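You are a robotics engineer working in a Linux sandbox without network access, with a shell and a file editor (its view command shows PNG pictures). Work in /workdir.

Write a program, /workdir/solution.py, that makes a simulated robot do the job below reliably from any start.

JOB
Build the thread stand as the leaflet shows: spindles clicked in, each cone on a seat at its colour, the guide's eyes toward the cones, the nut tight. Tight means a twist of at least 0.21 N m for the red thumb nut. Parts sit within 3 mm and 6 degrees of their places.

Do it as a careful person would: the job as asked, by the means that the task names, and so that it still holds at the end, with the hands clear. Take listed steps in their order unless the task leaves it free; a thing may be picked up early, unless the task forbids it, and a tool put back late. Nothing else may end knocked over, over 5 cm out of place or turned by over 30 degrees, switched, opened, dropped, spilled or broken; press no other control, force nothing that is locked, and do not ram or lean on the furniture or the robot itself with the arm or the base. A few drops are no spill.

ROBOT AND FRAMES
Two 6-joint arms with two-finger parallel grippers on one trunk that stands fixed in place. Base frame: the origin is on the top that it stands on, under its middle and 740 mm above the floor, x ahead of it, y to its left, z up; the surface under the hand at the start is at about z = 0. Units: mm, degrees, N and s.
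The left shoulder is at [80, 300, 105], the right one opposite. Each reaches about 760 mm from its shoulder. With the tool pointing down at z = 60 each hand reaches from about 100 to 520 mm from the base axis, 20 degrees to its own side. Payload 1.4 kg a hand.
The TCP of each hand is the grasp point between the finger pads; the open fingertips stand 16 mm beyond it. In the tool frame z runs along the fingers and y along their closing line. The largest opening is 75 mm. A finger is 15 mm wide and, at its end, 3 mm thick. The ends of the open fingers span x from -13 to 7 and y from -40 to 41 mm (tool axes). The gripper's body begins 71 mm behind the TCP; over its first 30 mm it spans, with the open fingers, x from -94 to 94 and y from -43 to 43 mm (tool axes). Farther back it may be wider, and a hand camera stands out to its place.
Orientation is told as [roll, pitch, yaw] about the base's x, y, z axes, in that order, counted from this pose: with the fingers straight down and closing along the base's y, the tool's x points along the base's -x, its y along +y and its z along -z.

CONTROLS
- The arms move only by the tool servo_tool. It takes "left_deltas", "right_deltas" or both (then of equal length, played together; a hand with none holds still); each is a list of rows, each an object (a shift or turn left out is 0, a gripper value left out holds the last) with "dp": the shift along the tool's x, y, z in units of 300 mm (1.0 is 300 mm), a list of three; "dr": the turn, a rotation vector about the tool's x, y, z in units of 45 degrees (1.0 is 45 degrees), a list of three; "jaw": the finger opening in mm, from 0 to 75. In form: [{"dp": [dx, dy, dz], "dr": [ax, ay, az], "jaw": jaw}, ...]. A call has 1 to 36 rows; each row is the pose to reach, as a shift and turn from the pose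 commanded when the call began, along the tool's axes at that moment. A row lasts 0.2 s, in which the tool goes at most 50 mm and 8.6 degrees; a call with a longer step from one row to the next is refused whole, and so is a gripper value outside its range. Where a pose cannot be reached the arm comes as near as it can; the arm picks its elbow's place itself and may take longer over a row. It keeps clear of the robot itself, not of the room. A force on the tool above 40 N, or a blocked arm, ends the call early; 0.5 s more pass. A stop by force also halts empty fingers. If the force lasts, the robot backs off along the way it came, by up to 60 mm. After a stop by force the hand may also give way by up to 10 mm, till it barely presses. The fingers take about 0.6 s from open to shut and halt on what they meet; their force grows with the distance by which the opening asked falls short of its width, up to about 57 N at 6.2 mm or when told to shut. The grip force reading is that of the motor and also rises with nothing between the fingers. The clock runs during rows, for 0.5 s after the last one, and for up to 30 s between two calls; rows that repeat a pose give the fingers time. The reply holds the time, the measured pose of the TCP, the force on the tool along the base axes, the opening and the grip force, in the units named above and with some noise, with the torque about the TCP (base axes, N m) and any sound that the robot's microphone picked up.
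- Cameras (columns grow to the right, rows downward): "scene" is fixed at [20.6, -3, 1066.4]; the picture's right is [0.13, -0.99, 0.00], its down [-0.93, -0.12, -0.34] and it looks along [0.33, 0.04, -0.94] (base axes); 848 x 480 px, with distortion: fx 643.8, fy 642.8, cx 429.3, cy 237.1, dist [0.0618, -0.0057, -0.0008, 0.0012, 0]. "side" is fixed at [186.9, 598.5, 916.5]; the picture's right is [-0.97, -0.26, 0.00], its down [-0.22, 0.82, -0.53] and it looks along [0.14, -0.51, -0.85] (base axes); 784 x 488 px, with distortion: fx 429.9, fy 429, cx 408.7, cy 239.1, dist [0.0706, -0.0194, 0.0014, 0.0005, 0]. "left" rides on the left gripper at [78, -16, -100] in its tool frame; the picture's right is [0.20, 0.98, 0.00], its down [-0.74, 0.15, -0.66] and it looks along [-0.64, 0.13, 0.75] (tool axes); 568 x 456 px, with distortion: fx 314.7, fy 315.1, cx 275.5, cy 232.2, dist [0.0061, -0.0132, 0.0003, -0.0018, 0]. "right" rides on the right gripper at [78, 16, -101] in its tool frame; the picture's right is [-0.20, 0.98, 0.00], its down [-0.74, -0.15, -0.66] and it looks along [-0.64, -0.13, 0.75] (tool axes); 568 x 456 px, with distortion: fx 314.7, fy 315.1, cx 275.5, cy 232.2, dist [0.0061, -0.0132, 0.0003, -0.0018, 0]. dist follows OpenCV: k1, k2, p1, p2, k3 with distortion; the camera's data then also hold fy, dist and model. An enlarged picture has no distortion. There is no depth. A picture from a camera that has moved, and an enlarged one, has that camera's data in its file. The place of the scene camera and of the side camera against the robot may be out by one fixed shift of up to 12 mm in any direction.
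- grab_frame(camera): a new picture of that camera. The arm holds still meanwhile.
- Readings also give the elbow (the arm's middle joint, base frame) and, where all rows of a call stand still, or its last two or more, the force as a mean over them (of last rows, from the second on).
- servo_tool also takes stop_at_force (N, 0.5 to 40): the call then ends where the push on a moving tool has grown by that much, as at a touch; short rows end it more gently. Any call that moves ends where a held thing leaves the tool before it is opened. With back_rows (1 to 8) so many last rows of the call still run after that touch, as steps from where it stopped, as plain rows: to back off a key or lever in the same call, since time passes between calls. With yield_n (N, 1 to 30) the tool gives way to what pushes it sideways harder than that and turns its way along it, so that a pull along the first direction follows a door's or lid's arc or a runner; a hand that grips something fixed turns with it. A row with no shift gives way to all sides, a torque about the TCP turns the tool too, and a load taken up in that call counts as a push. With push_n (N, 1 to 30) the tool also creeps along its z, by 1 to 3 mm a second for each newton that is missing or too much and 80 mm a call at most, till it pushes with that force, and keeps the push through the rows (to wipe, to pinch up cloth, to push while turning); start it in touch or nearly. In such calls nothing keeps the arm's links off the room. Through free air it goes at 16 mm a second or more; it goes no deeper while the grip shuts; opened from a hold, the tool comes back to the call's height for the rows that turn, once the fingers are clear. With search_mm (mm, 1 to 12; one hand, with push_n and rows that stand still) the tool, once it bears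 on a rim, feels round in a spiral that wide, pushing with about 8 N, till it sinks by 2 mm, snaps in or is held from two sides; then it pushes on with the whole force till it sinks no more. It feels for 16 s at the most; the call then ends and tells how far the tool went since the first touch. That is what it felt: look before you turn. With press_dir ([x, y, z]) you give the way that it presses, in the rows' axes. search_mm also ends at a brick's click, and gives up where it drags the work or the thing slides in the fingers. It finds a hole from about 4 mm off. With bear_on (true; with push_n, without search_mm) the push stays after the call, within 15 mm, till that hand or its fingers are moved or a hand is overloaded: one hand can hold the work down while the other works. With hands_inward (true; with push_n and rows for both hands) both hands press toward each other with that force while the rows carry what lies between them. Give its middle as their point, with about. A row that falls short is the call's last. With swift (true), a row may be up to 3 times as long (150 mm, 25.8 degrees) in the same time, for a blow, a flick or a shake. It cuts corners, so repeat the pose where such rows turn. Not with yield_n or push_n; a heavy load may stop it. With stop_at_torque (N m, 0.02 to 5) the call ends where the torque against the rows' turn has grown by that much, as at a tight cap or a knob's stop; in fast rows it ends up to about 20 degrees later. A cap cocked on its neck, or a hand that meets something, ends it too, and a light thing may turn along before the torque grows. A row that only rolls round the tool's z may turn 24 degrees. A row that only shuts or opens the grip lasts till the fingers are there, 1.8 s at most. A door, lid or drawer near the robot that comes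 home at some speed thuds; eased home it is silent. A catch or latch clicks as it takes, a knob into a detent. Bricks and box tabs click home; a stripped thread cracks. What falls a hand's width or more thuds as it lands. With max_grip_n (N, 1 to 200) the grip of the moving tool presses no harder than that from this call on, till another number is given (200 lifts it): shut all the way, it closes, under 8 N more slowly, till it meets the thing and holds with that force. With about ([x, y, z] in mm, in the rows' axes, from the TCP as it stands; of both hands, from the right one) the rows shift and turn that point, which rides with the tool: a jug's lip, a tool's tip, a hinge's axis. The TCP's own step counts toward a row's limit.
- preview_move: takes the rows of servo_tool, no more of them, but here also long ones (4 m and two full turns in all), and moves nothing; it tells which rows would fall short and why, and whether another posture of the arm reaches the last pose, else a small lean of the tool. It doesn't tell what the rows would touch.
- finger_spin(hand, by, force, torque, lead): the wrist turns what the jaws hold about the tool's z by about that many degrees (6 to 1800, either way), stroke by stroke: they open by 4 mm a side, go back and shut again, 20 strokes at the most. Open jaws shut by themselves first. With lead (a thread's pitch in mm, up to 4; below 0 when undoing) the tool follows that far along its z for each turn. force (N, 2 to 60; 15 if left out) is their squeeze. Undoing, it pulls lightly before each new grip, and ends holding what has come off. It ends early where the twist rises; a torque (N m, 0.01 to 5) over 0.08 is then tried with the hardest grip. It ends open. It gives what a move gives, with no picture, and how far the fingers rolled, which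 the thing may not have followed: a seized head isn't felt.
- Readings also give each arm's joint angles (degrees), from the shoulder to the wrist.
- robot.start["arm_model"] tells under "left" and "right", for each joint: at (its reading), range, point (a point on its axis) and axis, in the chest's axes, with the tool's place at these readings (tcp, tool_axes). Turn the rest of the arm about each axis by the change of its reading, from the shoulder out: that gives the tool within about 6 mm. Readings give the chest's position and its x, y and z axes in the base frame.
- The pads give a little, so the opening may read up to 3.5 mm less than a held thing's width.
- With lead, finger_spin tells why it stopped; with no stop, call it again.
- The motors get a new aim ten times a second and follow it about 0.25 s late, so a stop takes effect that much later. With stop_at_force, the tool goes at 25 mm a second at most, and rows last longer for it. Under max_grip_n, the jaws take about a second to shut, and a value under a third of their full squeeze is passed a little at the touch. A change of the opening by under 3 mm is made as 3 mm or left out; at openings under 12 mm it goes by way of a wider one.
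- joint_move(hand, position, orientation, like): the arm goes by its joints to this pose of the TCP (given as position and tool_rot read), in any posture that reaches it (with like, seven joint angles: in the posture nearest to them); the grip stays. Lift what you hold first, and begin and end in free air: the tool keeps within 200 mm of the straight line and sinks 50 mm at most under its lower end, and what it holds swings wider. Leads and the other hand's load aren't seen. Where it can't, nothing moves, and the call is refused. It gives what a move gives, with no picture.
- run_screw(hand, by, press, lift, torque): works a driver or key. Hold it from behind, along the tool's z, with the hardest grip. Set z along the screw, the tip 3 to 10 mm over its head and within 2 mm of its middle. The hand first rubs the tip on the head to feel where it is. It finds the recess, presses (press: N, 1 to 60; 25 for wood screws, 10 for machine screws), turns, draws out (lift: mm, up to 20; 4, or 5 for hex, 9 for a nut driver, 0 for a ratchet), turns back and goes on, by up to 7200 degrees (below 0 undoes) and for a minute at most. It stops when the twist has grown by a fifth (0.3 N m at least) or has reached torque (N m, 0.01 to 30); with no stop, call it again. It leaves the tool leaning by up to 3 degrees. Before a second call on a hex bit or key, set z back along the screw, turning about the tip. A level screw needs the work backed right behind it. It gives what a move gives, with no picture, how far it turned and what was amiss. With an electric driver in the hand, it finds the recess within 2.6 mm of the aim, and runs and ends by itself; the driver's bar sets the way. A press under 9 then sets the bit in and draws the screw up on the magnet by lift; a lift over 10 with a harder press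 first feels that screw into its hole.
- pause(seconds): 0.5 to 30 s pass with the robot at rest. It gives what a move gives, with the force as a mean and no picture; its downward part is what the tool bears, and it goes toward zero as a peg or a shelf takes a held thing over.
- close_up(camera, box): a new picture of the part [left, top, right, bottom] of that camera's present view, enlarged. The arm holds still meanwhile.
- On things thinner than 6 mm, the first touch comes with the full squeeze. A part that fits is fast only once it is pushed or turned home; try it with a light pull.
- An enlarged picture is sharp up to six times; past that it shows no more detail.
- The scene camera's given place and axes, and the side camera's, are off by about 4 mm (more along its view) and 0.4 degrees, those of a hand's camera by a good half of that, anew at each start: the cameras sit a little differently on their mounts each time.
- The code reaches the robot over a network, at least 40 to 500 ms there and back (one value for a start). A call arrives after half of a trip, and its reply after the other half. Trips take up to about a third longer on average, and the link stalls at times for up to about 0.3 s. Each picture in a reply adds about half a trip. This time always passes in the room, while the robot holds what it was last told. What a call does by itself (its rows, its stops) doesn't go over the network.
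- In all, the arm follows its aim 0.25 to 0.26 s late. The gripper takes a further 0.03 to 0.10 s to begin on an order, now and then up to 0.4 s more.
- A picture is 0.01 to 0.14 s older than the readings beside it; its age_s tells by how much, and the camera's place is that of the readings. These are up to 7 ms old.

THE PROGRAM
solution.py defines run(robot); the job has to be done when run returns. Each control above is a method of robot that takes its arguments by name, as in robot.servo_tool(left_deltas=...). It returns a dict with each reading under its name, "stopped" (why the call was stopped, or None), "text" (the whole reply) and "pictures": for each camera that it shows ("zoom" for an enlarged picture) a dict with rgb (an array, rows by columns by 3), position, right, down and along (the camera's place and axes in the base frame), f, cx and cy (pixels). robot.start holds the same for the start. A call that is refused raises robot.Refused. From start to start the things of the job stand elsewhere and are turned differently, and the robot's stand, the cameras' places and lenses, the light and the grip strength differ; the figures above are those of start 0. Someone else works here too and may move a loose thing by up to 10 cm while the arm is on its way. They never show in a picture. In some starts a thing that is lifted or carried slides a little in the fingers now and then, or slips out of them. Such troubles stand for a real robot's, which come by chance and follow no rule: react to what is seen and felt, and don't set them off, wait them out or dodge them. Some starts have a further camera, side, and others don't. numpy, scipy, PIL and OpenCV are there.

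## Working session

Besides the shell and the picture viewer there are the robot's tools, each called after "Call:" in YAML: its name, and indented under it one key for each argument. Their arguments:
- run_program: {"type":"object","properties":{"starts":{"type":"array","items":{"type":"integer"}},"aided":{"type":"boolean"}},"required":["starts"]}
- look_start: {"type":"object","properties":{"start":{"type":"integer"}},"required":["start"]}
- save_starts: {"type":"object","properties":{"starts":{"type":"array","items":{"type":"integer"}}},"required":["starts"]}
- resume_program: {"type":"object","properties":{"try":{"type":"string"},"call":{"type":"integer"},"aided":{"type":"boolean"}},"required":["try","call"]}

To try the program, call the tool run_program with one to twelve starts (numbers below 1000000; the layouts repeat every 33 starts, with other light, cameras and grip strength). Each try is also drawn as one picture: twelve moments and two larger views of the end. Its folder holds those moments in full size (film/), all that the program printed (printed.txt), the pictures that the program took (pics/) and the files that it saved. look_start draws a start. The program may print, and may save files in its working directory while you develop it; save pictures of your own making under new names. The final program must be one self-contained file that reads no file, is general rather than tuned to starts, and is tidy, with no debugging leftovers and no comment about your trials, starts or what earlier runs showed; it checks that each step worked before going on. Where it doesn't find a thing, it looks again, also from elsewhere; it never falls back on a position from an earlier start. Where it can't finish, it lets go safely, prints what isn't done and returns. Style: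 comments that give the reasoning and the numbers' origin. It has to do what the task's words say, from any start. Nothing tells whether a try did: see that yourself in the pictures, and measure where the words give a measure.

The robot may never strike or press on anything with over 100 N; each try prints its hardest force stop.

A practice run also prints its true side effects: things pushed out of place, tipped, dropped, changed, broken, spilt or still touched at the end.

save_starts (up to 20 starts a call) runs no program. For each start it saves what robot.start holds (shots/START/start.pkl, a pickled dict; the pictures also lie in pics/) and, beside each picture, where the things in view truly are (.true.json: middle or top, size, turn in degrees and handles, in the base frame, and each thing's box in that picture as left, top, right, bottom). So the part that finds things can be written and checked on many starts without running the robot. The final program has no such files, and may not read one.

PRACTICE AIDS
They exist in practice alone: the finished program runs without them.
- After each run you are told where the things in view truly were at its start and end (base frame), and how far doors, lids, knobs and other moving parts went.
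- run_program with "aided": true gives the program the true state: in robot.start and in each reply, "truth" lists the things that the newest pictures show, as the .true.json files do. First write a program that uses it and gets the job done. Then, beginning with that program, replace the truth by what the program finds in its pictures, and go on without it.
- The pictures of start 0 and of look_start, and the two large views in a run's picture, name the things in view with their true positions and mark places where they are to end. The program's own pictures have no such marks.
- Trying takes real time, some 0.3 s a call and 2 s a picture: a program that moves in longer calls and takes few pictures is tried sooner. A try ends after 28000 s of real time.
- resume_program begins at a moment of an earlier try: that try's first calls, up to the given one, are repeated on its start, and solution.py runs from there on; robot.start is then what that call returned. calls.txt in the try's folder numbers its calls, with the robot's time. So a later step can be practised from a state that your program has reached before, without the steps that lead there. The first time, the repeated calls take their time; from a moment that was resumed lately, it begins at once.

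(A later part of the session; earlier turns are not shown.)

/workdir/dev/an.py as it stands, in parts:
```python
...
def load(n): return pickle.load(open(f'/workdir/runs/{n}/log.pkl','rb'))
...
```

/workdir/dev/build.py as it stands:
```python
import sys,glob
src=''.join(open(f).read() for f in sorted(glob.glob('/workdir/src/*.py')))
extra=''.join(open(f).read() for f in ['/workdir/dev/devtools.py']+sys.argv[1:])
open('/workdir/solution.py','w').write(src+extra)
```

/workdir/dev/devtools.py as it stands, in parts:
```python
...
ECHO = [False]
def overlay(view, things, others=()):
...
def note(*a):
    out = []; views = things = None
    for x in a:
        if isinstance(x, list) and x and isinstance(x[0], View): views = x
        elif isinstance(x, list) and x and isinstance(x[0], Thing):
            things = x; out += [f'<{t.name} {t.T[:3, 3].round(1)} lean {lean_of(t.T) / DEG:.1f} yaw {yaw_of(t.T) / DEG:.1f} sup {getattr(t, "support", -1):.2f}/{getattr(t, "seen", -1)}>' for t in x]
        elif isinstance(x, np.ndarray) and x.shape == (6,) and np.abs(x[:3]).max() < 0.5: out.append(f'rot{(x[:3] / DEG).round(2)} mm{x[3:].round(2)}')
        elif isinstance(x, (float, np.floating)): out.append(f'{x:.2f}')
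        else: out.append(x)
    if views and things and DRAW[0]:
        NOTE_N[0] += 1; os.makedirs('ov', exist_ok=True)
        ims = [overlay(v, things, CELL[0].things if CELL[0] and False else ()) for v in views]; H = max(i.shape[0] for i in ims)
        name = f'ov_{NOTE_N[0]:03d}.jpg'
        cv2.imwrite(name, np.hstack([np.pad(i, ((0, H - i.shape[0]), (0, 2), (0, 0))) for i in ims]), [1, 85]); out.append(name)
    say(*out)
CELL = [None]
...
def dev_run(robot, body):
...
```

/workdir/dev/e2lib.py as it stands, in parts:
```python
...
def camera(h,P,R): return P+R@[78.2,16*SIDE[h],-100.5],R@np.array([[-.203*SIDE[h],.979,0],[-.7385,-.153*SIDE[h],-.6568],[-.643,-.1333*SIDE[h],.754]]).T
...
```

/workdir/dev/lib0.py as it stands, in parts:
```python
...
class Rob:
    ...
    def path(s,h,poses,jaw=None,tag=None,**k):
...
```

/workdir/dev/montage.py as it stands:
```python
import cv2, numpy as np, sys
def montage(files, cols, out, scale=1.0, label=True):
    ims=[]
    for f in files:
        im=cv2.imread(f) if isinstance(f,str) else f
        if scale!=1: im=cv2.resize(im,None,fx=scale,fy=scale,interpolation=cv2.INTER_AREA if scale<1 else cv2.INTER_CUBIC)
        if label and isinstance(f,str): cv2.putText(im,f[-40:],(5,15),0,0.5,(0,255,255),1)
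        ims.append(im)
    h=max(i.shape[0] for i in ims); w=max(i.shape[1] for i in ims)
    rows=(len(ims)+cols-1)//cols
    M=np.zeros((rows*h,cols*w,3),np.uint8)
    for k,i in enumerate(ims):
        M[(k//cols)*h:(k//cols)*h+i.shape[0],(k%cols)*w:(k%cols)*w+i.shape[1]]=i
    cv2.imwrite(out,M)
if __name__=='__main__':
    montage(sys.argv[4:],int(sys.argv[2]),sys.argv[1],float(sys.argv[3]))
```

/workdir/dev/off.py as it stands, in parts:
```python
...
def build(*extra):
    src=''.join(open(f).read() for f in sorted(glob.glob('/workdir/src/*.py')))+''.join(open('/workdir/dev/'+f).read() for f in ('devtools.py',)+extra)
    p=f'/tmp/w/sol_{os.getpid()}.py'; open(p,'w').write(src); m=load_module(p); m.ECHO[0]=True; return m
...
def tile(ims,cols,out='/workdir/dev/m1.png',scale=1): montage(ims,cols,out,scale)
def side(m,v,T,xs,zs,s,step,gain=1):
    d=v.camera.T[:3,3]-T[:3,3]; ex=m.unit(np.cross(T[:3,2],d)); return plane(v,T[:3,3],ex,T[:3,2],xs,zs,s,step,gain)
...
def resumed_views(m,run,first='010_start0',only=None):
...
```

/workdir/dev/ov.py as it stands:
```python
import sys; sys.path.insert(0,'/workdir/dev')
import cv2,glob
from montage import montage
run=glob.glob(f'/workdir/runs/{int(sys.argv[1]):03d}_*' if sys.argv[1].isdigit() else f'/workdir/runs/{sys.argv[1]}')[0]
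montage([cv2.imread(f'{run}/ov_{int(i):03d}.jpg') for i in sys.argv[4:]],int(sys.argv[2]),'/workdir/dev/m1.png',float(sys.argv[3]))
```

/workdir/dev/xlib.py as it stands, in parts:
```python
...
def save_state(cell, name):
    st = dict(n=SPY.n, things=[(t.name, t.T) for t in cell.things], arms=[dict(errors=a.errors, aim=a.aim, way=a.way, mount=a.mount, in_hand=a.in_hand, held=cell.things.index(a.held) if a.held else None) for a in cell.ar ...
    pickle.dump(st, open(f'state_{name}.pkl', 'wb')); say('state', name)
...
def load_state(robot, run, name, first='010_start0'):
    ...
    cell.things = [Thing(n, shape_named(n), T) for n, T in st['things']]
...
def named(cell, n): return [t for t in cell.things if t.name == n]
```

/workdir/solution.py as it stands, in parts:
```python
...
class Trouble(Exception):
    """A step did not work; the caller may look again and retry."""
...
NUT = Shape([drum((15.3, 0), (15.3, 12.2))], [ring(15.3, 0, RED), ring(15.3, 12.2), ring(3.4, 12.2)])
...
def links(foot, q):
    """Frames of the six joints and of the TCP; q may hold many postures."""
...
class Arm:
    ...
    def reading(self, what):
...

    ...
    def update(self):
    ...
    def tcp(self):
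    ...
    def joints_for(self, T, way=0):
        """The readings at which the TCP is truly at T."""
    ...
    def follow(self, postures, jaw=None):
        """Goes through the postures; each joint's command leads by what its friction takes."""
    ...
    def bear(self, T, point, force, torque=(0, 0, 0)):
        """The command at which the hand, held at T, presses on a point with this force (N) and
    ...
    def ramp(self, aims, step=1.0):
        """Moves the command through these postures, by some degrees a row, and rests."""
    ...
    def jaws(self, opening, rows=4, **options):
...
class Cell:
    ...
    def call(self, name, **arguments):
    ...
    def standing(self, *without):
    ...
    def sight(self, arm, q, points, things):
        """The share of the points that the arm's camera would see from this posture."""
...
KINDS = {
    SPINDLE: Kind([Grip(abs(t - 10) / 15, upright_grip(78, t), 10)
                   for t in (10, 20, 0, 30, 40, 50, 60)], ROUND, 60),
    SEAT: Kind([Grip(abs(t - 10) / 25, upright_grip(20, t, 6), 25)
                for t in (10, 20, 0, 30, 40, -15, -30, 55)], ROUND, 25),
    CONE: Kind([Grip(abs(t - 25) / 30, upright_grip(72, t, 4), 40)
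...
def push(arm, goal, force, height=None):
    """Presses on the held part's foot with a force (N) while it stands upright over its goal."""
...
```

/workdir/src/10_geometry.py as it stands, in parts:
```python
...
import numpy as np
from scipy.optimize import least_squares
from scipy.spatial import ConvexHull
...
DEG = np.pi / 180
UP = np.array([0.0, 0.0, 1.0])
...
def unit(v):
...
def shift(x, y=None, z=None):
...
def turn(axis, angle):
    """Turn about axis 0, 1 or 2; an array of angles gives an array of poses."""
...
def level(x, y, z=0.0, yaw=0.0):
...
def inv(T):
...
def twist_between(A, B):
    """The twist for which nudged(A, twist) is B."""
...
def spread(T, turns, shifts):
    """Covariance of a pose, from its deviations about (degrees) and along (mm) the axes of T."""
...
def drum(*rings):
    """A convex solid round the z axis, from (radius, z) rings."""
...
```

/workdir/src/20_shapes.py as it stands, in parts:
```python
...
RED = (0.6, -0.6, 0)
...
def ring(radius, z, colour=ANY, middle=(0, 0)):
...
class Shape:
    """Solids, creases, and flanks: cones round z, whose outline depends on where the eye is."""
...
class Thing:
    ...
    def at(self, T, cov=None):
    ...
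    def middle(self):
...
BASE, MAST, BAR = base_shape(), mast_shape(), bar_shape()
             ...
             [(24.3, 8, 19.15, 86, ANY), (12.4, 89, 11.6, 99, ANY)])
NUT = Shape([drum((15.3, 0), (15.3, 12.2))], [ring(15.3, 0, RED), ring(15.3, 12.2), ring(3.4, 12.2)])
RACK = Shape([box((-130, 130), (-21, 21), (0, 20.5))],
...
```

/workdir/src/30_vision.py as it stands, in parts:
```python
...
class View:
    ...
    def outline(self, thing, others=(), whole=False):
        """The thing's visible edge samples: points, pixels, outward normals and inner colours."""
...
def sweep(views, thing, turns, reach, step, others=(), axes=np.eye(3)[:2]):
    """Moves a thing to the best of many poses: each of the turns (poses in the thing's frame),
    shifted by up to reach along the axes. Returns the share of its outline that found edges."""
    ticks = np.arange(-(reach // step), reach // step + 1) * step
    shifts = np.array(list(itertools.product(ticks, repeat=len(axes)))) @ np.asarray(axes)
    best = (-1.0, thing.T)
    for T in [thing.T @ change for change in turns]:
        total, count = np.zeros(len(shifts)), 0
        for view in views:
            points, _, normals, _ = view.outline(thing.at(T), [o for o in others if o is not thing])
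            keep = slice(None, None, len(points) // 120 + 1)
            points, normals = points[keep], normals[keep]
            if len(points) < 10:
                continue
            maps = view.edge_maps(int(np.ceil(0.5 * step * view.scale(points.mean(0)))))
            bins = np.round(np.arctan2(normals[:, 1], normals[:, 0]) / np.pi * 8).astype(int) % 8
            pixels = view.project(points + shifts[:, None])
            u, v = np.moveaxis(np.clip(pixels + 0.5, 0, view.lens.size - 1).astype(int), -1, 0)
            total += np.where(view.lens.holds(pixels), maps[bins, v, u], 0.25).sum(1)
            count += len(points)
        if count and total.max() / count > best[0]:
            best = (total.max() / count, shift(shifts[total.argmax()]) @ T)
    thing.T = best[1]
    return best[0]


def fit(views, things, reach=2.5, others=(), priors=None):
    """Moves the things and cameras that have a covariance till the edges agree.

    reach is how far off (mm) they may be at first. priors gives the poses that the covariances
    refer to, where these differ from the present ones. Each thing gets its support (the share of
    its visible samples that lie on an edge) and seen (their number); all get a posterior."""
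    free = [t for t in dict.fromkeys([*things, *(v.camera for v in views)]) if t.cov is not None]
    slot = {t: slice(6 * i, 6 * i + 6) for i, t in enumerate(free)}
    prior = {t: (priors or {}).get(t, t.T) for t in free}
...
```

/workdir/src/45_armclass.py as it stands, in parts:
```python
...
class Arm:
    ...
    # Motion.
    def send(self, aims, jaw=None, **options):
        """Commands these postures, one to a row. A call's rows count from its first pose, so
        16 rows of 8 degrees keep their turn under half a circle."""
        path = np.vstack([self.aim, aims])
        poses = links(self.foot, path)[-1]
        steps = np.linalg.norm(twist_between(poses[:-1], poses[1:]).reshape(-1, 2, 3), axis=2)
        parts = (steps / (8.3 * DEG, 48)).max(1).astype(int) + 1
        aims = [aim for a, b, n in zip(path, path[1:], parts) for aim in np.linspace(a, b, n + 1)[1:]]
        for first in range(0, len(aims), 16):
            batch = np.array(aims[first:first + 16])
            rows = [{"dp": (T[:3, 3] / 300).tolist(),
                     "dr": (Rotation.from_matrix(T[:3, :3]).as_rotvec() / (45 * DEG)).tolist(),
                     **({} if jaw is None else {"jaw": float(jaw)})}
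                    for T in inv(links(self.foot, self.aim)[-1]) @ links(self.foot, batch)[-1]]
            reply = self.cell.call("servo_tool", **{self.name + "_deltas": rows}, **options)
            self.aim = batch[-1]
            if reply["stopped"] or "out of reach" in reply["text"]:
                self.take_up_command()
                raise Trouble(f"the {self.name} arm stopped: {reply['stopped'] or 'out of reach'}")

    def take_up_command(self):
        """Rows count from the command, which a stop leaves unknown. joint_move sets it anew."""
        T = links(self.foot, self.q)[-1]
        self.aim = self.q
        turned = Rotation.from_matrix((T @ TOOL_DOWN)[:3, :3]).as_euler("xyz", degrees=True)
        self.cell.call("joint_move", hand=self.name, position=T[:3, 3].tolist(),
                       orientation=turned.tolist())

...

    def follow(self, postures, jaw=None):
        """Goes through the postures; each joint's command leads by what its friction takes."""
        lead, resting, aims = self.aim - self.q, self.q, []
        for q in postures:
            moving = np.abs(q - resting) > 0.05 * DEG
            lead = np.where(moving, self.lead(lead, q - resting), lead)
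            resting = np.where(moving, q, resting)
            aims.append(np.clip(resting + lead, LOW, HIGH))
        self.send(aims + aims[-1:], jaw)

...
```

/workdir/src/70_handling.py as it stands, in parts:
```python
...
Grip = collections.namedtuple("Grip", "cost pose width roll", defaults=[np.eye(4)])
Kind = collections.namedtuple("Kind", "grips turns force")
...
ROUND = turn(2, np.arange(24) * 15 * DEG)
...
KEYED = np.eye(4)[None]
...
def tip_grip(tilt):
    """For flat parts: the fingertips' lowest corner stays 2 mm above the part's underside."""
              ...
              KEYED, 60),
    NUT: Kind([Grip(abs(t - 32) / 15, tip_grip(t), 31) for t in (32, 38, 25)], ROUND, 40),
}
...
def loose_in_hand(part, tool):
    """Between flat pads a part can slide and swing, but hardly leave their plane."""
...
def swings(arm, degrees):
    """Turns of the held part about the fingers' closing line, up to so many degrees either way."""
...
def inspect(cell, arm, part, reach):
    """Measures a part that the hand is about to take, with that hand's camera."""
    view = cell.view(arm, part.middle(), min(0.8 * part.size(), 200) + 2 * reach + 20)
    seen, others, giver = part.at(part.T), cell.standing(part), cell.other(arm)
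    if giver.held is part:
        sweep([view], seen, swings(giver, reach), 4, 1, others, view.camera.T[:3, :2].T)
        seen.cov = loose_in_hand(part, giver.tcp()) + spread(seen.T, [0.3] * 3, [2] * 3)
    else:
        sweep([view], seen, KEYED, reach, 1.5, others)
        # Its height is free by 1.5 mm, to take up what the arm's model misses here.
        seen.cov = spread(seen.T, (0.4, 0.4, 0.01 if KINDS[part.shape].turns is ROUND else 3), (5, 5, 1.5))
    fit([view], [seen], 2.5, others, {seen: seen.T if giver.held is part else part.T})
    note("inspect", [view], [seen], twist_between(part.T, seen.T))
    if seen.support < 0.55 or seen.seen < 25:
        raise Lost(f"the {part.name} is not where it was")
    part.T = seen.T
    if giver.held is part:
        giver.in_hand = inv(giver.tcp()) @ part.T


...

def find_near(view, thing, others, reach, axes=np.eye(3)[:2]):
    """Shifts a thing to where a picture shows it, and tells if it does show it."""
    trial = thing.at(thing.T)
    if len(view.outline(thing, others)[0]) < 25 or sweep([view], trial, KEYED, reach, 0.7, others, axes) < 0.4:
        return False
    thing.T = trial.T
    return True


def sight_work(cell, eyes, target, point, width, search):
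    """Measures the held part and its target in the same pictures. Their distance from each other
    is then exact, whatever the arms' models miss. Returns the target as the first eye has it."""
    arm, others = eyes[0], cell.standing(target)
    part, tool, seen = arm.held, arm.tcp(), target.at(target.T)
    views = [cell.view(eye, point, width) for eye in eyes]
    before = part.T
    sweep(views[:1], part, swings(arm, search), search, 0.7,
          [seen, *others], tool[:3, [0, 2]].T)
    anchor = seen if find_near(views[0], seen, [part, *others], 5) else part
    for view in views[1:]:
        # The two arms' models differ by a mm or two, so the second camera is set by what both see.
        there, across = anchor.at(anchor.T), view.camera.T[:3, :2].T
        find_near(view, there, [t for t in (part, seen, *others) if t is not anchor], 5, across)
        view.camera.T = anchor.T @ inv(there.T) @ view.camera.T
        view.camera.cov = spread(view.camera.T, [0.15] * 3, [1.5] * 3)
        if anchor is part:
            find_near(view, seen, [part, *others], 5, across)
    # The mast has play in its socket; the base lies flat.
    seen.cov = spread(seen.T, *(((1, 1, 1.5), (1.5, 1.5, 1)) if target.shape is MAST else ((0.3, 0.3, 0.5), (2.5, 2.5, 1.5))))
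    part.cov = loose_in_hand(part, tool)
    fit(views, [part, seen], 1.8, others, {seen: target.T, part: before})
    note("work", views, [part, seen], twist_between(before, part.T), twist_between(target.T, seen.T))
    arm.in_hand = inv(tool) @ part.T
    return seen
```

View /workdir/dev/m1.png

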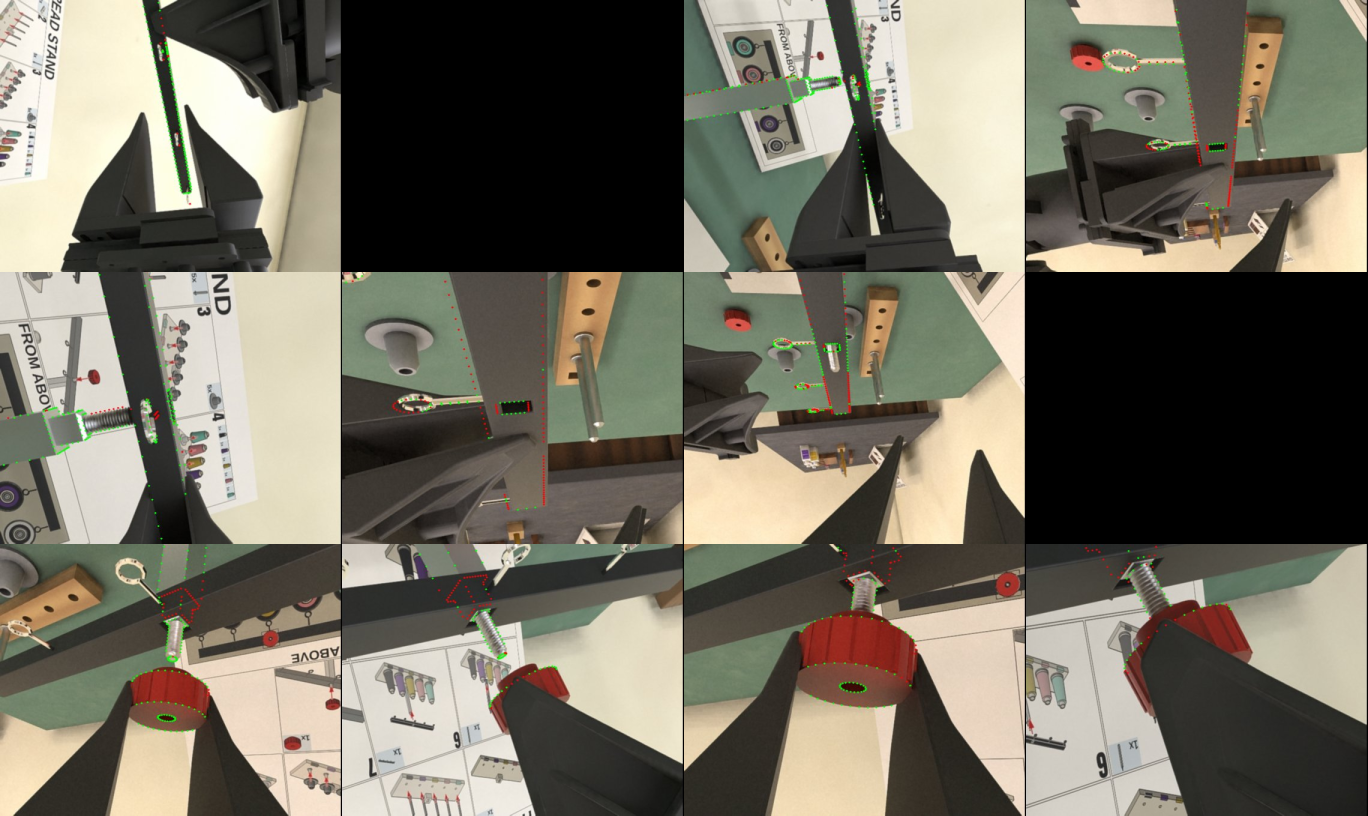

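```bash
cd /workdir; cat > /tmp/w/q.py <<'EOF'
import sys; sys.path.insert(0,'/workdir/dev')
from off import *
m=build('xlib.py'); m.ECHO[0]=False
c,V=resumed_views(m,'018_start0'); print(list(V))
T=m.level(399.4,3.4,213.4)
ims=[side(m,V[n],T,(-22,22),(-40,16),9,2,.7) for n in (71,72)]
a=cv2.imread('/workdir/runs/018_start0/ov_006.jpg')[:,570:]
tile([np.hstack(ims),a],2)
EOF
python3 /tmp/w/q.py
```

```text
[4, 6, 16, 18, 29, 30, 36, 37, 50, 51, 58, 60, 71, 72, 77, 78]
```

View /workdir/dev/m1.png

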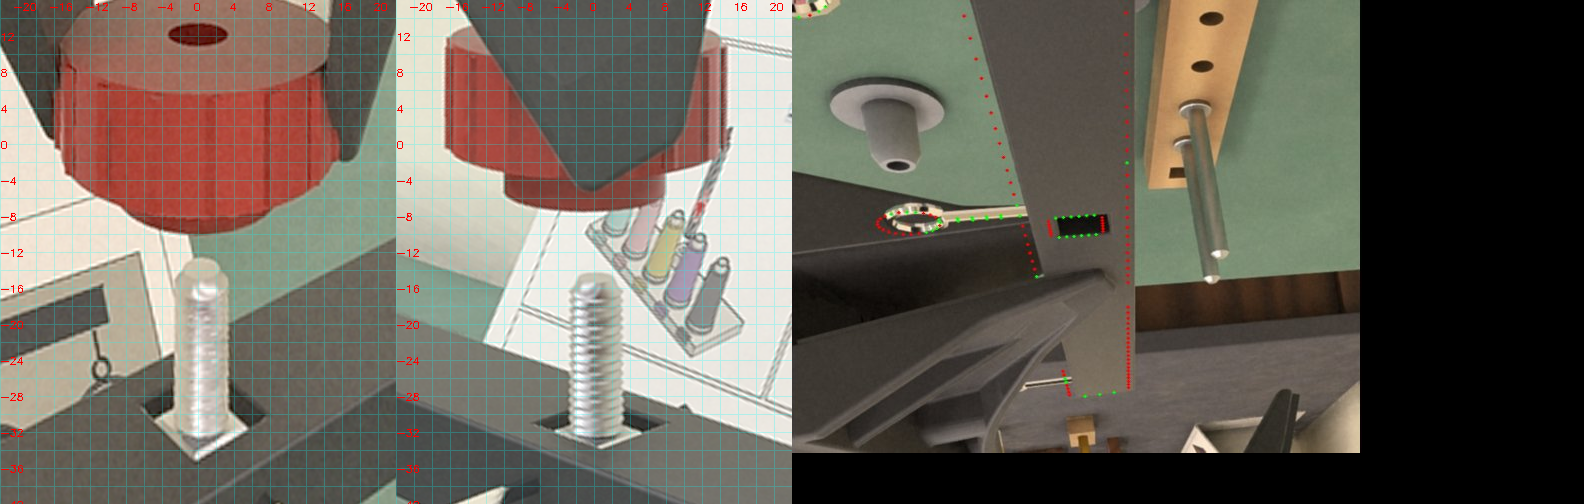

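```bash
cd /workdir; grep -l "thumb nut" shots/*/pics/*.true.json | head -3; python3 - <<'EOF'
import json,glob
for f in glob.glob('/workdir/shots/*/pics/*.true.json'):
    for t in json.load(open(f))['things']:
        if 'nut' in t['name']: print(f[15:22],{k:v for k,v in t.items() if k!='box'})
EOF
grep -rn "177\|thread" runs/003_start11/printed.txt | head -5
```

```text
(no output)
```

```bash
cd /workdir; grep -rl "nut" shots/*/pics/*.json runs/*/pics/*.json start0/pics/*.json 2>/dev/null | head -3; python3 - <<'EOF'
import json,glob
print(json.dumps(json.load(open(glob.glob('/workdir/shots/0/pics/*scene.true.json')[0])))[:900])
EOF
```

```text
{"time_s": 0.0, "things": [{"name": "thread stand base", "centre": [357.0, 2.0, 20.0], "size": [364.0, 120.0, 40.0], "yaw": -89.0, "tilt": 0, "foot_top_z": [0.0, 40.0], "box": [341, 216, 561, 305]}, {"name": "grey cone seat", "centre": [178.0, -227.0, 17.0], "size": [54.0, 51.0, 34.0], "yaw": 94.0, "tilt": 0, "foot_top_z": [0.0, 34.0], "box": [564, 367, 599, 402]}, {"name": "teal thread cone", "centre": [331.0, 472.0, 50.0], "size": [51.0, 48.0, 100.0], "yaw": -114.0, "tilt": 0, "foot_top_z": [0.0, 100.0], "box": [170, 241, 182, 252]}, {"name": "grey cone seat", "centre": [260.0, -235.0, 17.0], "size": [54.0, 51.0, 34.0], "yaw": -137.0, "tilt": 0, "foot_top_z": [0.0, 34.0], "box": [572, 318, 605, 351]}, {"name": "pink thread cone", "centre": [358.0, 299.0, 50.0], "size": [51.0, 48.0, 100.0], "yaw": -67.0, "tilt": 0, "foot_top_z": [0.0, 100.0], "box": [260, 212, 297, 254]}, {"name": "grey
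```

```bash
cd /workdir; python3 - <<'EOF'
p='src/20_shapes.py'; s=open(p).read()
a=s.index('NUT = Shape'); b=s.index('RACK = ')
s=s[:a]+'''NUT = Shape([drum((9, 0), (9, 4)), drum((15.15, 4), (15.15, 16))],
            [ring(9, 0, RED), ring(15.15, 4, RED), ring(15.15, 16), ring(3.35, 16)], [(9, 0, 9, 4, RED)])
'''+s[b:]
open(p,'w').write(s)
p='src/30_vision.py'; s=open(p).read()
s=s.replace('''        if count and total.max() / count > best[0]:
            best = (total.max() / count, shift(shifts[total.argmax()]) @ T)
''','''        # Where the edges leave a choice, as along a bar, the smaller shift wins.
        scores = total / max(count, 1) - 0.02 * (shifts ** 2).sum(1) / reach ** 2
        if scores.max() > best[0]:
            best = (scores.max(), shift(shifts[scores.argmax()]) @ T)
''')
s=s.replace('''def fit(views''','''def across_sight(view, point):
    """Two directions square to the line of sight."""
    ray = unit(point - view.camera.T[:3, 3])
    first = unit(np.cross(view.camera.T[:3, 1], ray))
    return np.array([first, np.cross(ray, first)])


def align(views, things, point, reach, others):
    """Finds each thing in each picture by itself, then shifts things and cameras to agree."""
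    free = [t for t in (*things, *(view.camera for view in views)) if t.cov is not None]
    H, g = block_diag(*(inv(t.cov[3:, 3:]) for t in free)), np.zeros(3 * len(free))
    for view, thing in itertools.product(views, things):
        trial, across = thing.at(thing.T), across_sight(view, point)
        rest = [t for t in (*things, *others) if t is not thing]
        if len(view.outline(thing, rest)[0]) > 25 and sweep([view], trial, KEYED, reach, 0.7, rest, across) > 0.4:
            J = np.hstack([across * ((t is thing) - (t is view.camera)) for t in free])
            H += J.T @ J / 0.5 ** 2
            g += J.T @ across @ (trial.T - thing.T)[:3, 3] / 0.5 ** 2
    for t, step in zip(free, np.linalg.solve(H, g).reshape(-1, 3)):
        t.T = shift(step) @ t.T


def fit(views''')
open(p,'w').write(s)
p='src/10_geometry.py'; s=open(p).read()
s=s.replace("from scipy.optimize","from scipy.linalg import block_diag\nfrom scipy.optimize")
open(p,'w').write(s)
p='src/70_handling.py'; s=open(p).read()
s=s.replace("swings(giver, reach), 4, 1, others, view.camera.T[:3, :2].T)","swings(giver, reach), 4, 1, others, across_sight(view, part.middle()))")
s=s.replace("NUT: Kind([Grip(abs(t - 32) / 15, tip_grip(t), 31) for t in (32, 38, 25)], ROUND, 40),","NUT: Kind([Grip(0, shift(0, 0, 2) @ tip_grip(t), 30) for t in (26, 32, 38, 43)], ROUND, 40),")
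a=s.index('def find_near')
s=s[:a]+'''def sight_work(cell, eyes, target, point, width, search):
    """Measures the held part and its target in the same pictures. Their distance from each other
    is then exact, whatever the arms' models miss. Returns the target as the first eye has it."""
    arm, others = eyes[0], cell.standing(target)
    part, tool, seen = arm.held, arm.tcp(), target.at(target.T)
    views = [cell.view(eye, point, width) for eye in eyes]
    sweep(views, part, swings(arm, search), search, 1, [seen, *others], tool[:3, [0, 2]].T)
    part.cov = loose_in_hand(part, tool)
    # The mast has play in its socket; the base lies flat.
    seen.cov = spread(seen.T, *(((1, 1, 1.5), (2, 2, 1)) if target.shape is MAST else ((0.3, 0.3, 0.5), (2.5, 2.5, 1.5))))
    for view in views[1:]:
        # The two arms' models differ by a mm or two, so the second camera is set by what both see.
        view.camera.cov = spread(view.camera.T, [0.15] * 3, [1.5] * 3)
    priors = {t: t.T for t in (part, seen, *(view.camera for view in views))}
    align(views, [part, seen], point, 5, others)
    fit(views, [part, seen], 1.8, others, priors)
    note("work", views, [part, seen], twist_between(tool @ arm.in_hand, part.T), twist_between(target.T, seen.T))
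    arm.in_hand = inv(tool) @ part.T
    return seen
'''
open(p,'w').write(s)
p='dev/devtools.py'; s=open(p).read()
s=s.replace("overlay(v, things, CELL[0].things if CELL[0] and False else ())","overlay(v, things, [t for t in CELL[0].things if all(np.abs(t.T - u.T).max() > 8 or t.shape is not u.shape for u in things)] if CELL[0] else ())")
open(p,'w').write(s)
EOF
cat > dev/x9.py <<'EOF'
def look_nut(cell, eyes, nut, mast, tag):
    views = [cell.view(eye, nut.middle(), 70) for eye in eyes]; seen = mast.at(mast.T); others = cell.standing(nut, mast)
    nut.cov = spread(nut.T, (3, 3, .01), (2, 2, 2)); seen.cov = spread(seen.T, (1, 1, 1.5), (2, 2, 1))
    for v in views[1:]: v.camera.cov = spread(v.camera.T, [0.15] * 3, [1.5] * 3)
    n0 = nut.T; align(views, [nut, seen], nut.middle(), 4, others); fit(views, [nut, seen], 1.8, others)
    note(tag, views, [nut, seen], (inv(seen.T) @ nut.T)[:3, 3])
def body(robot):
    cell = load_state(robot, '018_start0', 'nut'); goal = pickle.load(open('/workdir/runs/018_start0/goal.pkl', 'rb'))
    mast = named(cell, 'mast')[0]; nut = named(cell, 'nut')[0]; arm = cell.arms[0]; eyes = [arm, cell.arms[1]]
    arm.in_hand = arm.in_hand @ shift(0, 0, -4); arm.update(); G = inv(arm.in_hand)
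    def go(angles, h, jaw=None, down=0):
        poses = np.array([goal @ shift(0, 0, h) @ turn(2, a * DEG) @ G for a in angles]); q = arm.joints_for(poses)
        if down: q = np.array([arm.bear(T, goal[:3, 3] + UP * h, -down * UP) for T in poses])
        arm.follow(q, jaw)
        note('go', angles[-1], twist_between(poses[-1], arm.tcp()), arm.reading('contact_force'), arm.reading('wrist_torque'), arm.reading('gripper_width'))
    h = (inv(goal) @ nut.T)[2, 3]; note('h', h)
    go(np.linspace(0, 40, 8), h); push(arm, goal @ turn(2, 40 * DEG), -3 * UP); h = (inv(goal) @ nut.T)[2, 3]; note('h', h)
    look_nut(cell, eyes, nut, mast, 'pushed')
    arm.held = None
    for k in range(9):
        go(np.linspace(40, -35, 11), h, None, 2)
        arm.ramp([arm.q]); arm.jaws(40, 3)
        nut.T = goal @ shift(0, 0, h)
        if k % 2 == 0: look_nut(cell, eyes, nut, mast, 'stroke')
        go(np.linspace(-35, 40, 11), h); arm.jaws(0, 5, max_grip_n=12); h -= .21
    arm.jaws(40, 3)
    save_state(cell, 'turning')
def run(robot): dev_run(robot, body)
EOF
python3 dev/build.py dev/xlib.py dev/x9.py; python3 -m py_compile solution.py; tail -1 runs/018_start0/calls.txt
```

```text
401 796.8 s close_up
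```

Call:
resume_program:
  try: "018_start0"
  call: 401

```text
start 0: the program ran to its end; ended at 922 s after 60 calls; force stops 0; side effects: none; picture: runs/019_start0/film.png
truly, at the start (base frame, mm): thread stand base middle [357.0, 2.0, 20.0], turned -89.0 degrees; grey cone seat middle [178.0, -227.0, 17.0], turned 94.0 degrees; teal thread cone middle [331.0, 472.0, 50.0], turned -114.0 degrees; grey cone seat middle [260.0, -235.0, 17.0], turned -137.0 degrees; pink thread cone middle [358.0, 299.0, 50.0], turned -67.0 degrees; grey cone seat middle [232.0, -405.0, 17.0], turned 169.0 degrees; yellow thread cone middle [191.0, 31.0, 50.0], turned 11.0 degrees; grey cone seat middle [435.0, -250.0, 17.0], turned 90.0 degrees; purple thread cone middle [332.0, 385.0, 50.0], turned 79.0 degrees; grey cone seat middle [328.0, -360.0, 17.0], turned 111.0 degrees; black thread cone middle [240.0, 336.0, 50.0], turned -149.0 degrees; square mast middle [485.0, -415.0, 104.0], turned -90.0 degrees; thread guide bar middle [487.0, 250.0, 20.0], turned -90.0 degrees; steel spindle middle [485.0, -205.0, 57.0], turned 90.0 degrees; steel spindle middle [485.0, -247.0, 57.0], turned 90.0 degrees; steel spindle middle [485.0, -289.0, 57.0], turned 90.0 degrees
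truly, at the end (base frame, mm): thread stand base middle [357.0, 2.0, 20.0], turned -89.0 degrees; grey cone seat middle [331.0, 146.0, 38.0], turned 137.0 degrees; teal thread cone middle [330.0, 146.0, 75.0], turned -179.0 degrees; grey cone seat middle [333.0, 73.0, 38.0], turned -74.0 degrees; pink thread cone middle [333.0, 74.0, 75.0], turned -131.0 degrees; grey cone seat middle [232.0, -405.0, 17.0], turned 169.0 degrees; yellow thread cone middle [191.0, 31.0, 50.0], turned 11.0 degrees; grey cone seat middle [435.0, -250.0, 17.0], turned 90.0 degrees; purple thread cone middle [332.0, 385.0, 50.0], turned 79.0 degrees; black thread cone middle [240.0, 336.0, 50.0], turned -149.0 degrees; square mast middle [397.0, 3.0, 103.0], turned -92.0 degrees; thread guide bar middle [384.0, 4.0, 177.0], turned -92.0 degrees; steel spindle middle [335.0, 1.0, 55.0], turned 121.0 degrees; steel spindle middle [485.0, -331.0, 57.0], turned 90.0 degrees; steel spindle middle [485.0, -373.0, 57.0], turned 90.0 degrees; red thumb nut middle [397.0, 3.0, 196.0], turned 173.0 degrees
calls 60 clock 922 real 130 cpu 3
```

```bash
cd /workdir; grep -v "^  " runs/019_start0/notes.txt | cut -c1-220 | head -48; python3 dev/ov.py 19 2 0.55 1 2 4 6
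```

```text
[0] h 14.98
[1] go 40.00 rot[ 0.07 -0.02 -0.15] mm[0.59 1.15 0.19] [-2.9  3.7 -3.5] [ 0.02 -0.03 -0.06] 28.7
[2] h 10.55
[4] pushed <nut [399.8   3.6 197.3] lean 1.2 yaw 56.2 sup 0.84/94> <mast [399.7   3.    5.9] lean 0.0 yaw -88.6 sup 1.00/29> [ -0.52   0.22 191.41] ov_001.jpg
[5] go -35.00 rot[0.97 0.58 0.4 ] mm[ 1.29  0.47 -7.42] [-6.3  3.6 -6.3] [-0.03 -0.11  0.13] 28.7
[9] stroke <nut [400.9   2.9 193.6] lean 1.9 yaw 16.3 sup 0.14/17> <mast [399.8   2.9   6.5] lean 0.1 yaw -88.6 sup 0.56/9> [ -0.03   0.69 187.07] ov_002.jpg
[10] go 40.00 rot[ 0.14 -0.05  0.02] mm[ 1.39  1.75 -0.41] [-5.8  7.8 -6.3] [-0.04 -0.02 -0.05] 39.5
[12] go -35.00 rot[ 0.09 -0.06  0.36] mm[-0.43 -0.28 -0.76] [-1.9  1.  -0.2] [-0.01 -0.1   0.09] 28.7
[15] go 40.00 rot[-0.1   0.29 -0.26] mm[0.98 1.28 0.07] [-2.9  5.3 -4.4] [-0.02  0.03 -0.06] 39.9
[17] go -35.00 rot[ 0.03 -0.27 -0.06] mm[ 0.47 -0.86 -0.28] [-6.   1.8  0.6] [ 0.02 -0.09  0.1 ] 27.3
[21] stroke <nut [400.5   2.6 193.6] lean 2.0 yaw 16.3 sup 0.12/15> <mast [399.7   2.8   6.3] lean 0.1 yaw -88.7 sup 0.56/10> [ -0.07   0.87 187.23] ov_003.jpg
[22] go 40.00 rot[ 0.19 -0.03 -0.1 ] mm[ 1.14  1.31 -0.  ] [-5.1  6.  -6.1] [-0.07  0.02 -0.03] 40.2
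[24] go -35.00 rot[ 0.17 -0.27  0.18] mm[ 0.68 -1.23 -0.35] [-6.6  3.9  1.1] [ 0.   -0.13  0.11] 29.0
[27] go 40.00 rot[ 0.05 -0.03  0.07] mm[-0.16  1.91 -0.34] [-3.8  6.4 -5.4] [-0.03 -0.02 -0.06] 39.9
[29] go -35.00 rot[-0.21 -0.13  0.21] mm[-0.19 -1.22  0.34] [-7.4  4.9  0.3] [-0.04 -0.1   0.05] 28.7
[33] stroke <nut [399.6   2.7 189.2] lean 0.0 yaw 16.3 sup 0.69/91> <mast [399.8   3.2   6.5] lean 0.2 yaw -88.8 sup 1.00/6> [  0.97  -0.15 182.77] ov_004.jpg
[34] go 40.00 rot[0.09 0.11 0.01] mm[0.47 0.76 0.3 ] [-3.1  5.  -4. ] [-0.06  0.01 -0.05] 39.5
[36] go -35.00 rot[-0.   -0.11  0.18] mm[ 0.28 -0.76 -0.04] [-7.3  3.   0. ] [-0.06 -0.06  0.09] 27.3
[39] go 40.00 rot[-0.23  0.15  0.05] mm[0.39 2.   0.13] [-4.   5.3 -5.3] [-0.05  0.   -0.07] 40.2
[41] go -35.00 rot[-0.24 -0.23 -0.01] mm[ 0.09 -0.85 -0.09] [-9.   3.  -0.2] [-0.04 -0.06  0.12] 29.0
[45] stroke <nut [399.6   2.3 190.7] lean 0.3 yaw 16.3 sup 0.30/39> <mast [399.9   2.9   5.8] lean 0.1 yaw -88.6 sup 0.80/8> [  0.49  -0.7  184.88] ov_005.jpg
[46] go 40.00 rot[-0.08  0.3  -0.22] mm[0.71 1.02 0.33] [-3.1  5.8 -4.4] [-0.01 -0.03 -0.06] 40.2
[48] go -35.00 rot[-0.   -0.08  0.48] mm[ 0.14 -0.41 -0.04] [-6.1  2.8 -0.2] [-0.03 -0.09  0.07] 28.3
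[51] go 40.00 rot[-0.23  0.24 -0.26] mm[ 0.2   1.8  -0.17] [-3.5  5.1 -4.4] [-0.02  0.   -0.09] 39.5
[53] go -35.00 rot[-0.05 -0.19  0.1 ] mm[-0.28 -0.55 -0.25] [-5.1  3.4  0.8] [-0.05 -0.02  0.07] 27.6
[57] stroke <nut [399.9   2.8 188.1] lean 0.1 yaw 16.3 sup 0.86/116> <mast [399.8   3.3   6.4] lean 0.3 yaw -88.7 sup 1.00/4> [  1.27   0.02 181.7 ] ov_006.jpg
[58] go 40.00 rot[ 0.08  0.09 -0.12] mm[1.48 0.99 0.04] [-5.6  8.6 -6.7] [-0.08 -0.01 -0.08] 39.5
[60] state turning
```

View /workdir/dev/m1.png

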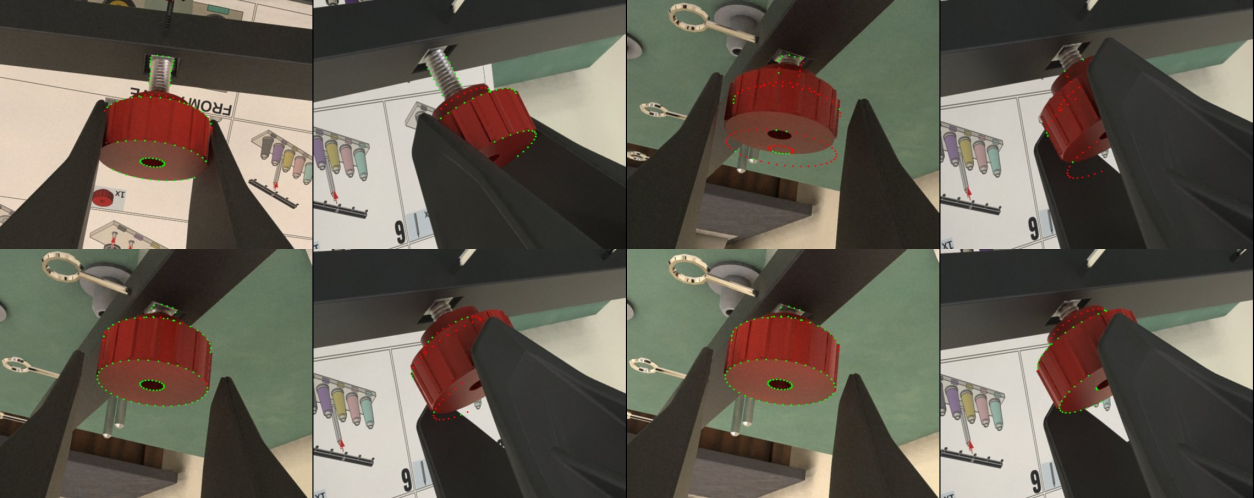

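```bash
cd /workdir; python3 - <<'EOF'
p='src/45_armclass.py'; s=open(p).read()
a=s.index('    def send'); b=s.index('    def take_up_command')
s=s[:a]+'''    def send(self, aims, jaw=None, **options):
        """Commands these postures, one to a row. A call's rows count from its first pose, so
        20 rows of 8 degrees keep their turn under half a circle."""
        path = np.vstack([self.aim, aims])
        poses = links(self.foot, path)[-1]
        steps = np.linalg.norm(twist_between(poses[:-1], poses[1:]).reshape(-1, 2, 3), axis=2)
        parts = (steps / (8.3 * DEG, 48)).max(1).astype(int) + 1
        aims = [aim for a, b, n in zip(path, path[1:], parts) for aim in np.linspace(a, b, n + 1)[1:]]
        for first in range(0, len(aims), 20):
            batch = np.array(aims[first:first + 20])
            rows = [{"dp": (T[:3, 3] / 300).tolist(),
                     "dr": (Rotation.from_matrix(T[:3, :3]).as_rotvec() / (45 * DEG)).tolist(),
                     **({} if jaw is None else {"jaw": float(jaw)})}
                    for T in inv(links(self.foot, self.aim)[-1]) @ links(self.foot, batch)[-1]]
            reply = self.cell.call("servo_tool", **{self.name + "_deltas": rows}, **options)
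            self.aim = batch[-1]
            if reply["stopped"] or "out of reach" in reply["text"]:
                self.take_up_command()
                raise Trouble(f"the {self.name} arm stopped: {reply['stopped'] or 'out of reach'}")

'''+s[b:]
s=s.replace('''    def follow(self, postures, jaw=None):
        """Goes through the postures; each joint's command leads by what its friction takes."""
        lead, resting, aims = self.aim - self.q, self.q, []
''','''    def follow(self, postures, jaw=None, wait=0, **options):
        """Goes through the postures, after some rows' wait for the fingers. Each joint's command
        leads by what its friction takes."""
        lead, resting, aims = self.aim - self.q, self.q, [self.aim] * wait
''').replace("self.send(aims + aims[-1:], jaw)","self.send(aims + aims[-1:], jaw, **options)")
open(p,'w').write(s)
p='dev/x9.py'; s=open(p).read()
a=s.index('def body')
s=s[:a]+'''def body(robot):
    cell = load_state(robot, '019_start0', 'turning'); goal = pickle.load(open('/workdir/runs/018_start0/goal.pkl', 'rb'))
    mast = named(cell, 'mast')[0]; nut = named(cell, 'nut')[0]; arm = cell.arms[0]; eyes = [arm, cell.arms[1]]
    G = KINDS[NUT].grips[1].pose; mid = min(ROUND, key=lambda S: np.abs(twist_between(goal @ S @ turn(2, 40 * DEG) @ G, arm.tcp())[:3]).sum()); G = mid @ shift(0, 0, 2) @ G
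    def go(angles, h, jaw=None, **k):
        poses = np.array([goal @ shift(0, 0, h) @ turn(2, a * DEG) @ G for a in angles]); q = arm.joints_for(poses)
        arm.follow(q, jaw, 1, **k)
        if jaw == 0: note('go', h, twist_between(poses[-1], arm.tcp()), arm.reading('contact_force'), arm.reading('wrist_torque'), arm.reading('gripper_width'), arm.reading('gripper_force'))
    h = 4.6; go([40, 40], h, 42); over = 0
    for k in range(30):
        go(np.linspace(40, -35, 11), max(h, 0), 0, max_grip_n=8); h -= .208
        over += arm.reading('wrist_torque')[2] > 0.22
        go(np.linspace(-35, 40, 11), max(h, 0), 42)
        if k % 4 == 0 or over: nut.T = goal @ shift(0, 0, max(h, 0)); look_nut(cell, eyes[:1], nut, mast, 'stroke')
        if over == 2: break
    save_state(cell, 'seated')
def run(robot): dev_run(robot, body)
'''
open(p,'w').write(s)
EOF
python3 dev/build.py dev/xlib.py dev/x9.py; python3 -m py_compile solution.py; tail -1 runs/019_start0/calls.txt
```

```text
461 921.5 s servo_tool
```

Call:
resume_program:
  try: "019_start0"
  call: 461

```text
start 0: the program ran to its end; ended at 1123 s after 53 calls; force stops 0; side effects: cone nut is still touched; picture: runs/020_start0/film.png
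truly, at the start (base frame, mm): thread stand base middle [357.0, 2.0, 20.0], turned -89.0 degrees; grey cone seat middle [178.0, -227.0, 17.0], turned 94.0 degrees; teal thread cone middle [331.0, 472.0, 50.0], turned -114.0 degrees; grey cone seat middle [260.0, -235.0, 17.0], turned -137.0 degrees; pink thread cone middle [358.0, 299.0, 50.0], turned -67.0 degrees; grey cone seat middle [232.0, -405.0, 17.0], turned 169.0 degrees; yellow thread cone middle [191.0, 31.0, 50.0], turned 11.0 degrees; grey cone seat middle [435.0, -250.0, 17.0], turned 90.0 degrees; purple thread cone middle [332.0, 385.0, 50.0], turned 79.0 degrees; grey cone seat middle [328.0, -360.0, 17.0], turned 111.0 degrees; black thread cone middle [240.0, 336.0, 50.0], turned -149.0 degrees; square mast middle [485.0, -415.0, 104.0], turned -90.0 degrees; thread guide bar middle [487.0, 250.0, 20.0], turned -90.0 degrees; steel spindle middle [485.0, -205.0, 57.0], turned 90.0 degrees; steel spindle middle [485.0, -247.0, 57.0], turned 90.0 degrees; steel spindle middle [485.0, -289.0, 57.0], turned 90.0 degrees
truly, at the end (base frame, mm): thread stand base middle [357.0, 2.0, 20.0], turned -89.0 degrees; grey cone seat middle [331.0, 146.0, 38.0], turned 137.0 degrees; teal thread cone middle [330.0, 146.0, 75.0], turned -179.0 degrees; grey cone seat middle [333.0, 73.0, 38.0], turned -74.0 degrees; pink thread cone middle [333.0, 74.0, 75.0], turned -131.0 degrees; grey cone seat middle [232.0, -405.0, 17.0], turned 169.0 degrees; yellow thread cone middle [191.0, 31.0, 50.0], turned 11.0 degrees; grey cone seat middle [435.0, -250.0, 17.0], turned 90.0 degrees; purple thread cone middle [332.0, 385.0, 50.0], turned 79.0 degrees; grey cone seat middle [328.0, -360.0, 17.0], turned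 111.0 degrees; black thread cone middle [240.0, 336.0, 50.0], turned -149.0 degrees; square mast middle [397.0, 3.0, 103.0], turned -93.0 degrees; thread guide bar middle [384.0, 4.0, 177.0], turned -97.0 degrees; steel spindle middle [335.0, 1.0, 55.0], turned 121.0 degrees; steel spindle middle [485.0, -331.0, 57.0], turned 90.0 degrees; steel spindle middle [485.0, -373.0, 57.0], turned 90.0 degrees
Traceback (most recent call last):
  File "solution.py", line 1565, in dev_run
    try: body(SPY)
         ~~~~^^^^^
  File "solution.py", line 1617, in body
    go(np.linspace(40, -35, 11), max(h, 0), 0, max_grip_n=8); h -= .208
    ~~^^^^^^^^^^^^^^^^^^^^^^^^^^^^^^^^^^^^^^^^^^^^^^^^^^^^^^
  File "solution.py", line 1613, in go
    arm.follow(q, jaw, 1, **k)
    ~~~~~~~~~~^^^^^^^^^^^^^^^^
  File "solution.py", line 752, in follow
    self.send(aims + aims[-1:], jaw, **options)
    ~~~~~~~~~^^^^^^^^^^^^^^^^^^^^^^^^^^^^^^^^^^
  File "solution.py", line 727, in send
    raise Trouble(f"the {self.name} arm stopped: {reply['stopped'] or 'out of reach'}")
<run_path>.Trouble: the left arm stopped: stopped in row 10 (left hand): the held thing left the tool; the commanded pose is now the measured one

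calls 53 clock 1123 real 236 cpu 2
```

```bash
cd /workdir; grep -v "^  " runs/020_start0/notes.txt | cut -c1-190 | tail -24 | head -22
```

```text
[16] go 3.35 rot[ 0.13 -0.31  0.34] mm[-0.65 -0.61 -0.35] [-5.2  3.  -0.3] [ 0.   -0.03  0.1 ] 29.0 7.8
[18] go 3.14 rot[ 0.27 -0.01  0.09] mm[-0.39 -0.03 -0.58] [ 3.1 -3.3  4.1] [ 0.08 -0.03  0.1 ] 28.0 5.2
[20] go 2.94 rot[ 0.11 -0.21  0.17] mm[-0.23  0.15 -0.78] [-5.3  2.7 -0.2] [-0.01 -0.08  0.09] 29.4 6.9
[22] stroke <nut [400.1   3.2 186.2] lean 0.0 yaw 16.3 sup 0.95/81> <mast [399.8   2.7   6.5] lean 0.0 yaw -88.9 sup 1.00/3> [ -0.47   0.31 179.73] ov_003.jpg
[23] go 2.73 rot[-0.06  0.06  0.09] mm[-0.67 -1.02 -0.23] [-5.8  1.5  0.8] [ 0.02 -0.09  0.08] 27.6 5.4
[25] go 2.52 rot[ 0.09 -0.19 -0.02] mm[-0.71 -0.09 -0.25] [-1.5  0.7 -0.5] [0.06 0.01 0.07] 29.0 9.3
[27] go 2.31 rot[ 0.14 -0.22  0.32] mm[-0.44  0.16 -0.41] [-5.2  2.4  0.5] [ 0.02 -0.08  0.09] 29.0 8.3
[29] go 2.10 rot[ 0.06 -0.26  0.3 ] mm[-1.01  0.16 -0.08] [-5.1  2.9  0.4] [ 0.02 -0.05  0.08] 27.6 6.2
[31] stroke <nut [400.    3.2 185.1] lean 0.1 yaw 16.3 sup 0.96/82> <mast [399.8   2.7   6.5] lean 0.0 yaw -88.9 sup 1.00/3> [ -0.53   0.24 178.64] ov_004.jpg
[32] go 1.90 rot[ 0.35 -0.05  0.2 ] mm[-0.64 -0.06  0.47] [ 2.8 -2.3  1.8] [ 0.06 -0.06  0.09] 29.4 5.4
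[34] go 1.69 rot[ 0.31 -0.06  0.19] mm[-0.91  0.64 -0.07] [-5.7  3.3 -0.2] [ 0.02 -0.06  0.09] 29.0 7.9
[36] go 1.48 rot[ 0.06 -0.28  0.04] mm[-0.71 -0.43  0.21] [-4.8  2.7  0.1] [ 0.01 -0.07  0.03] 28.0 5.6
[38] go 1.27 rot[ 0.11 -0.37  0.32] mm[-0.9  -0.16  0.41] [-5.2  2.5  0. ] [ 0.03 -0.04  0.06] 29.4 7.5
[40] stroke <nut [400.1   3.1 184.4] lean 0.1 yaw 16.3 sup 0.95/81> <mast [399.8   2.8   6.5] lean 0.1 yaw -88.8 sup 1.00/4> [ -0.53   0.35 177.93] ov_005.jpg
[41] go 1.06 rot[ 0.41 -0.02  0.28] mm[-1.02  0.68 -0.52] [-5.1  2.7 -0.1] [ 0.03 -0.09  0.08] 28.3 10.9
[43] go 0.86 rot[ 0.36 -0.04  0.16] mm[-0.88  0.35 -0.24] [-4.8  2.7  1. ] [-0.03 -0.1   0.09] 28.3 5.2
[45] go 0.65 rot[ 0.39 -0.1   0.12] mm[-0.06  0.3  -0.01] [-7.5  3.7 -0.9] [-0.01 -0.16  0.1 ] 29.4 11.2
[47] go 0.44 rot[-0.25 -0.19 -0.15] mm[-1.2  -2.75 -0.21] [-4.8  2.3  0.6] [-0.01 -0.05  0.07] 28.3 4.0
[49] stroke <nut [399.9   3.2 183.8] lean 0.1 yaw 16.3 sup 0.96/82> <mast [399.5   2.    6.4] lean 0.4 yaw -88.6 sup 0.75/24> [ -0.23   1.09 177.39] ov_006.jpg
[50] go 0.23 rot[-0.54 -0.24 -0.17] mm[-0.25 -4.24  1.7 ] [ 4.1 -2.7  4.1] [0.06 0.06 0.04] 26.9 4.4
[52]    | stopped in row 10 (left hand): the held thing left the tool; the commanded pose is now the measured one
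[53] Traceback (most recent call last):
```

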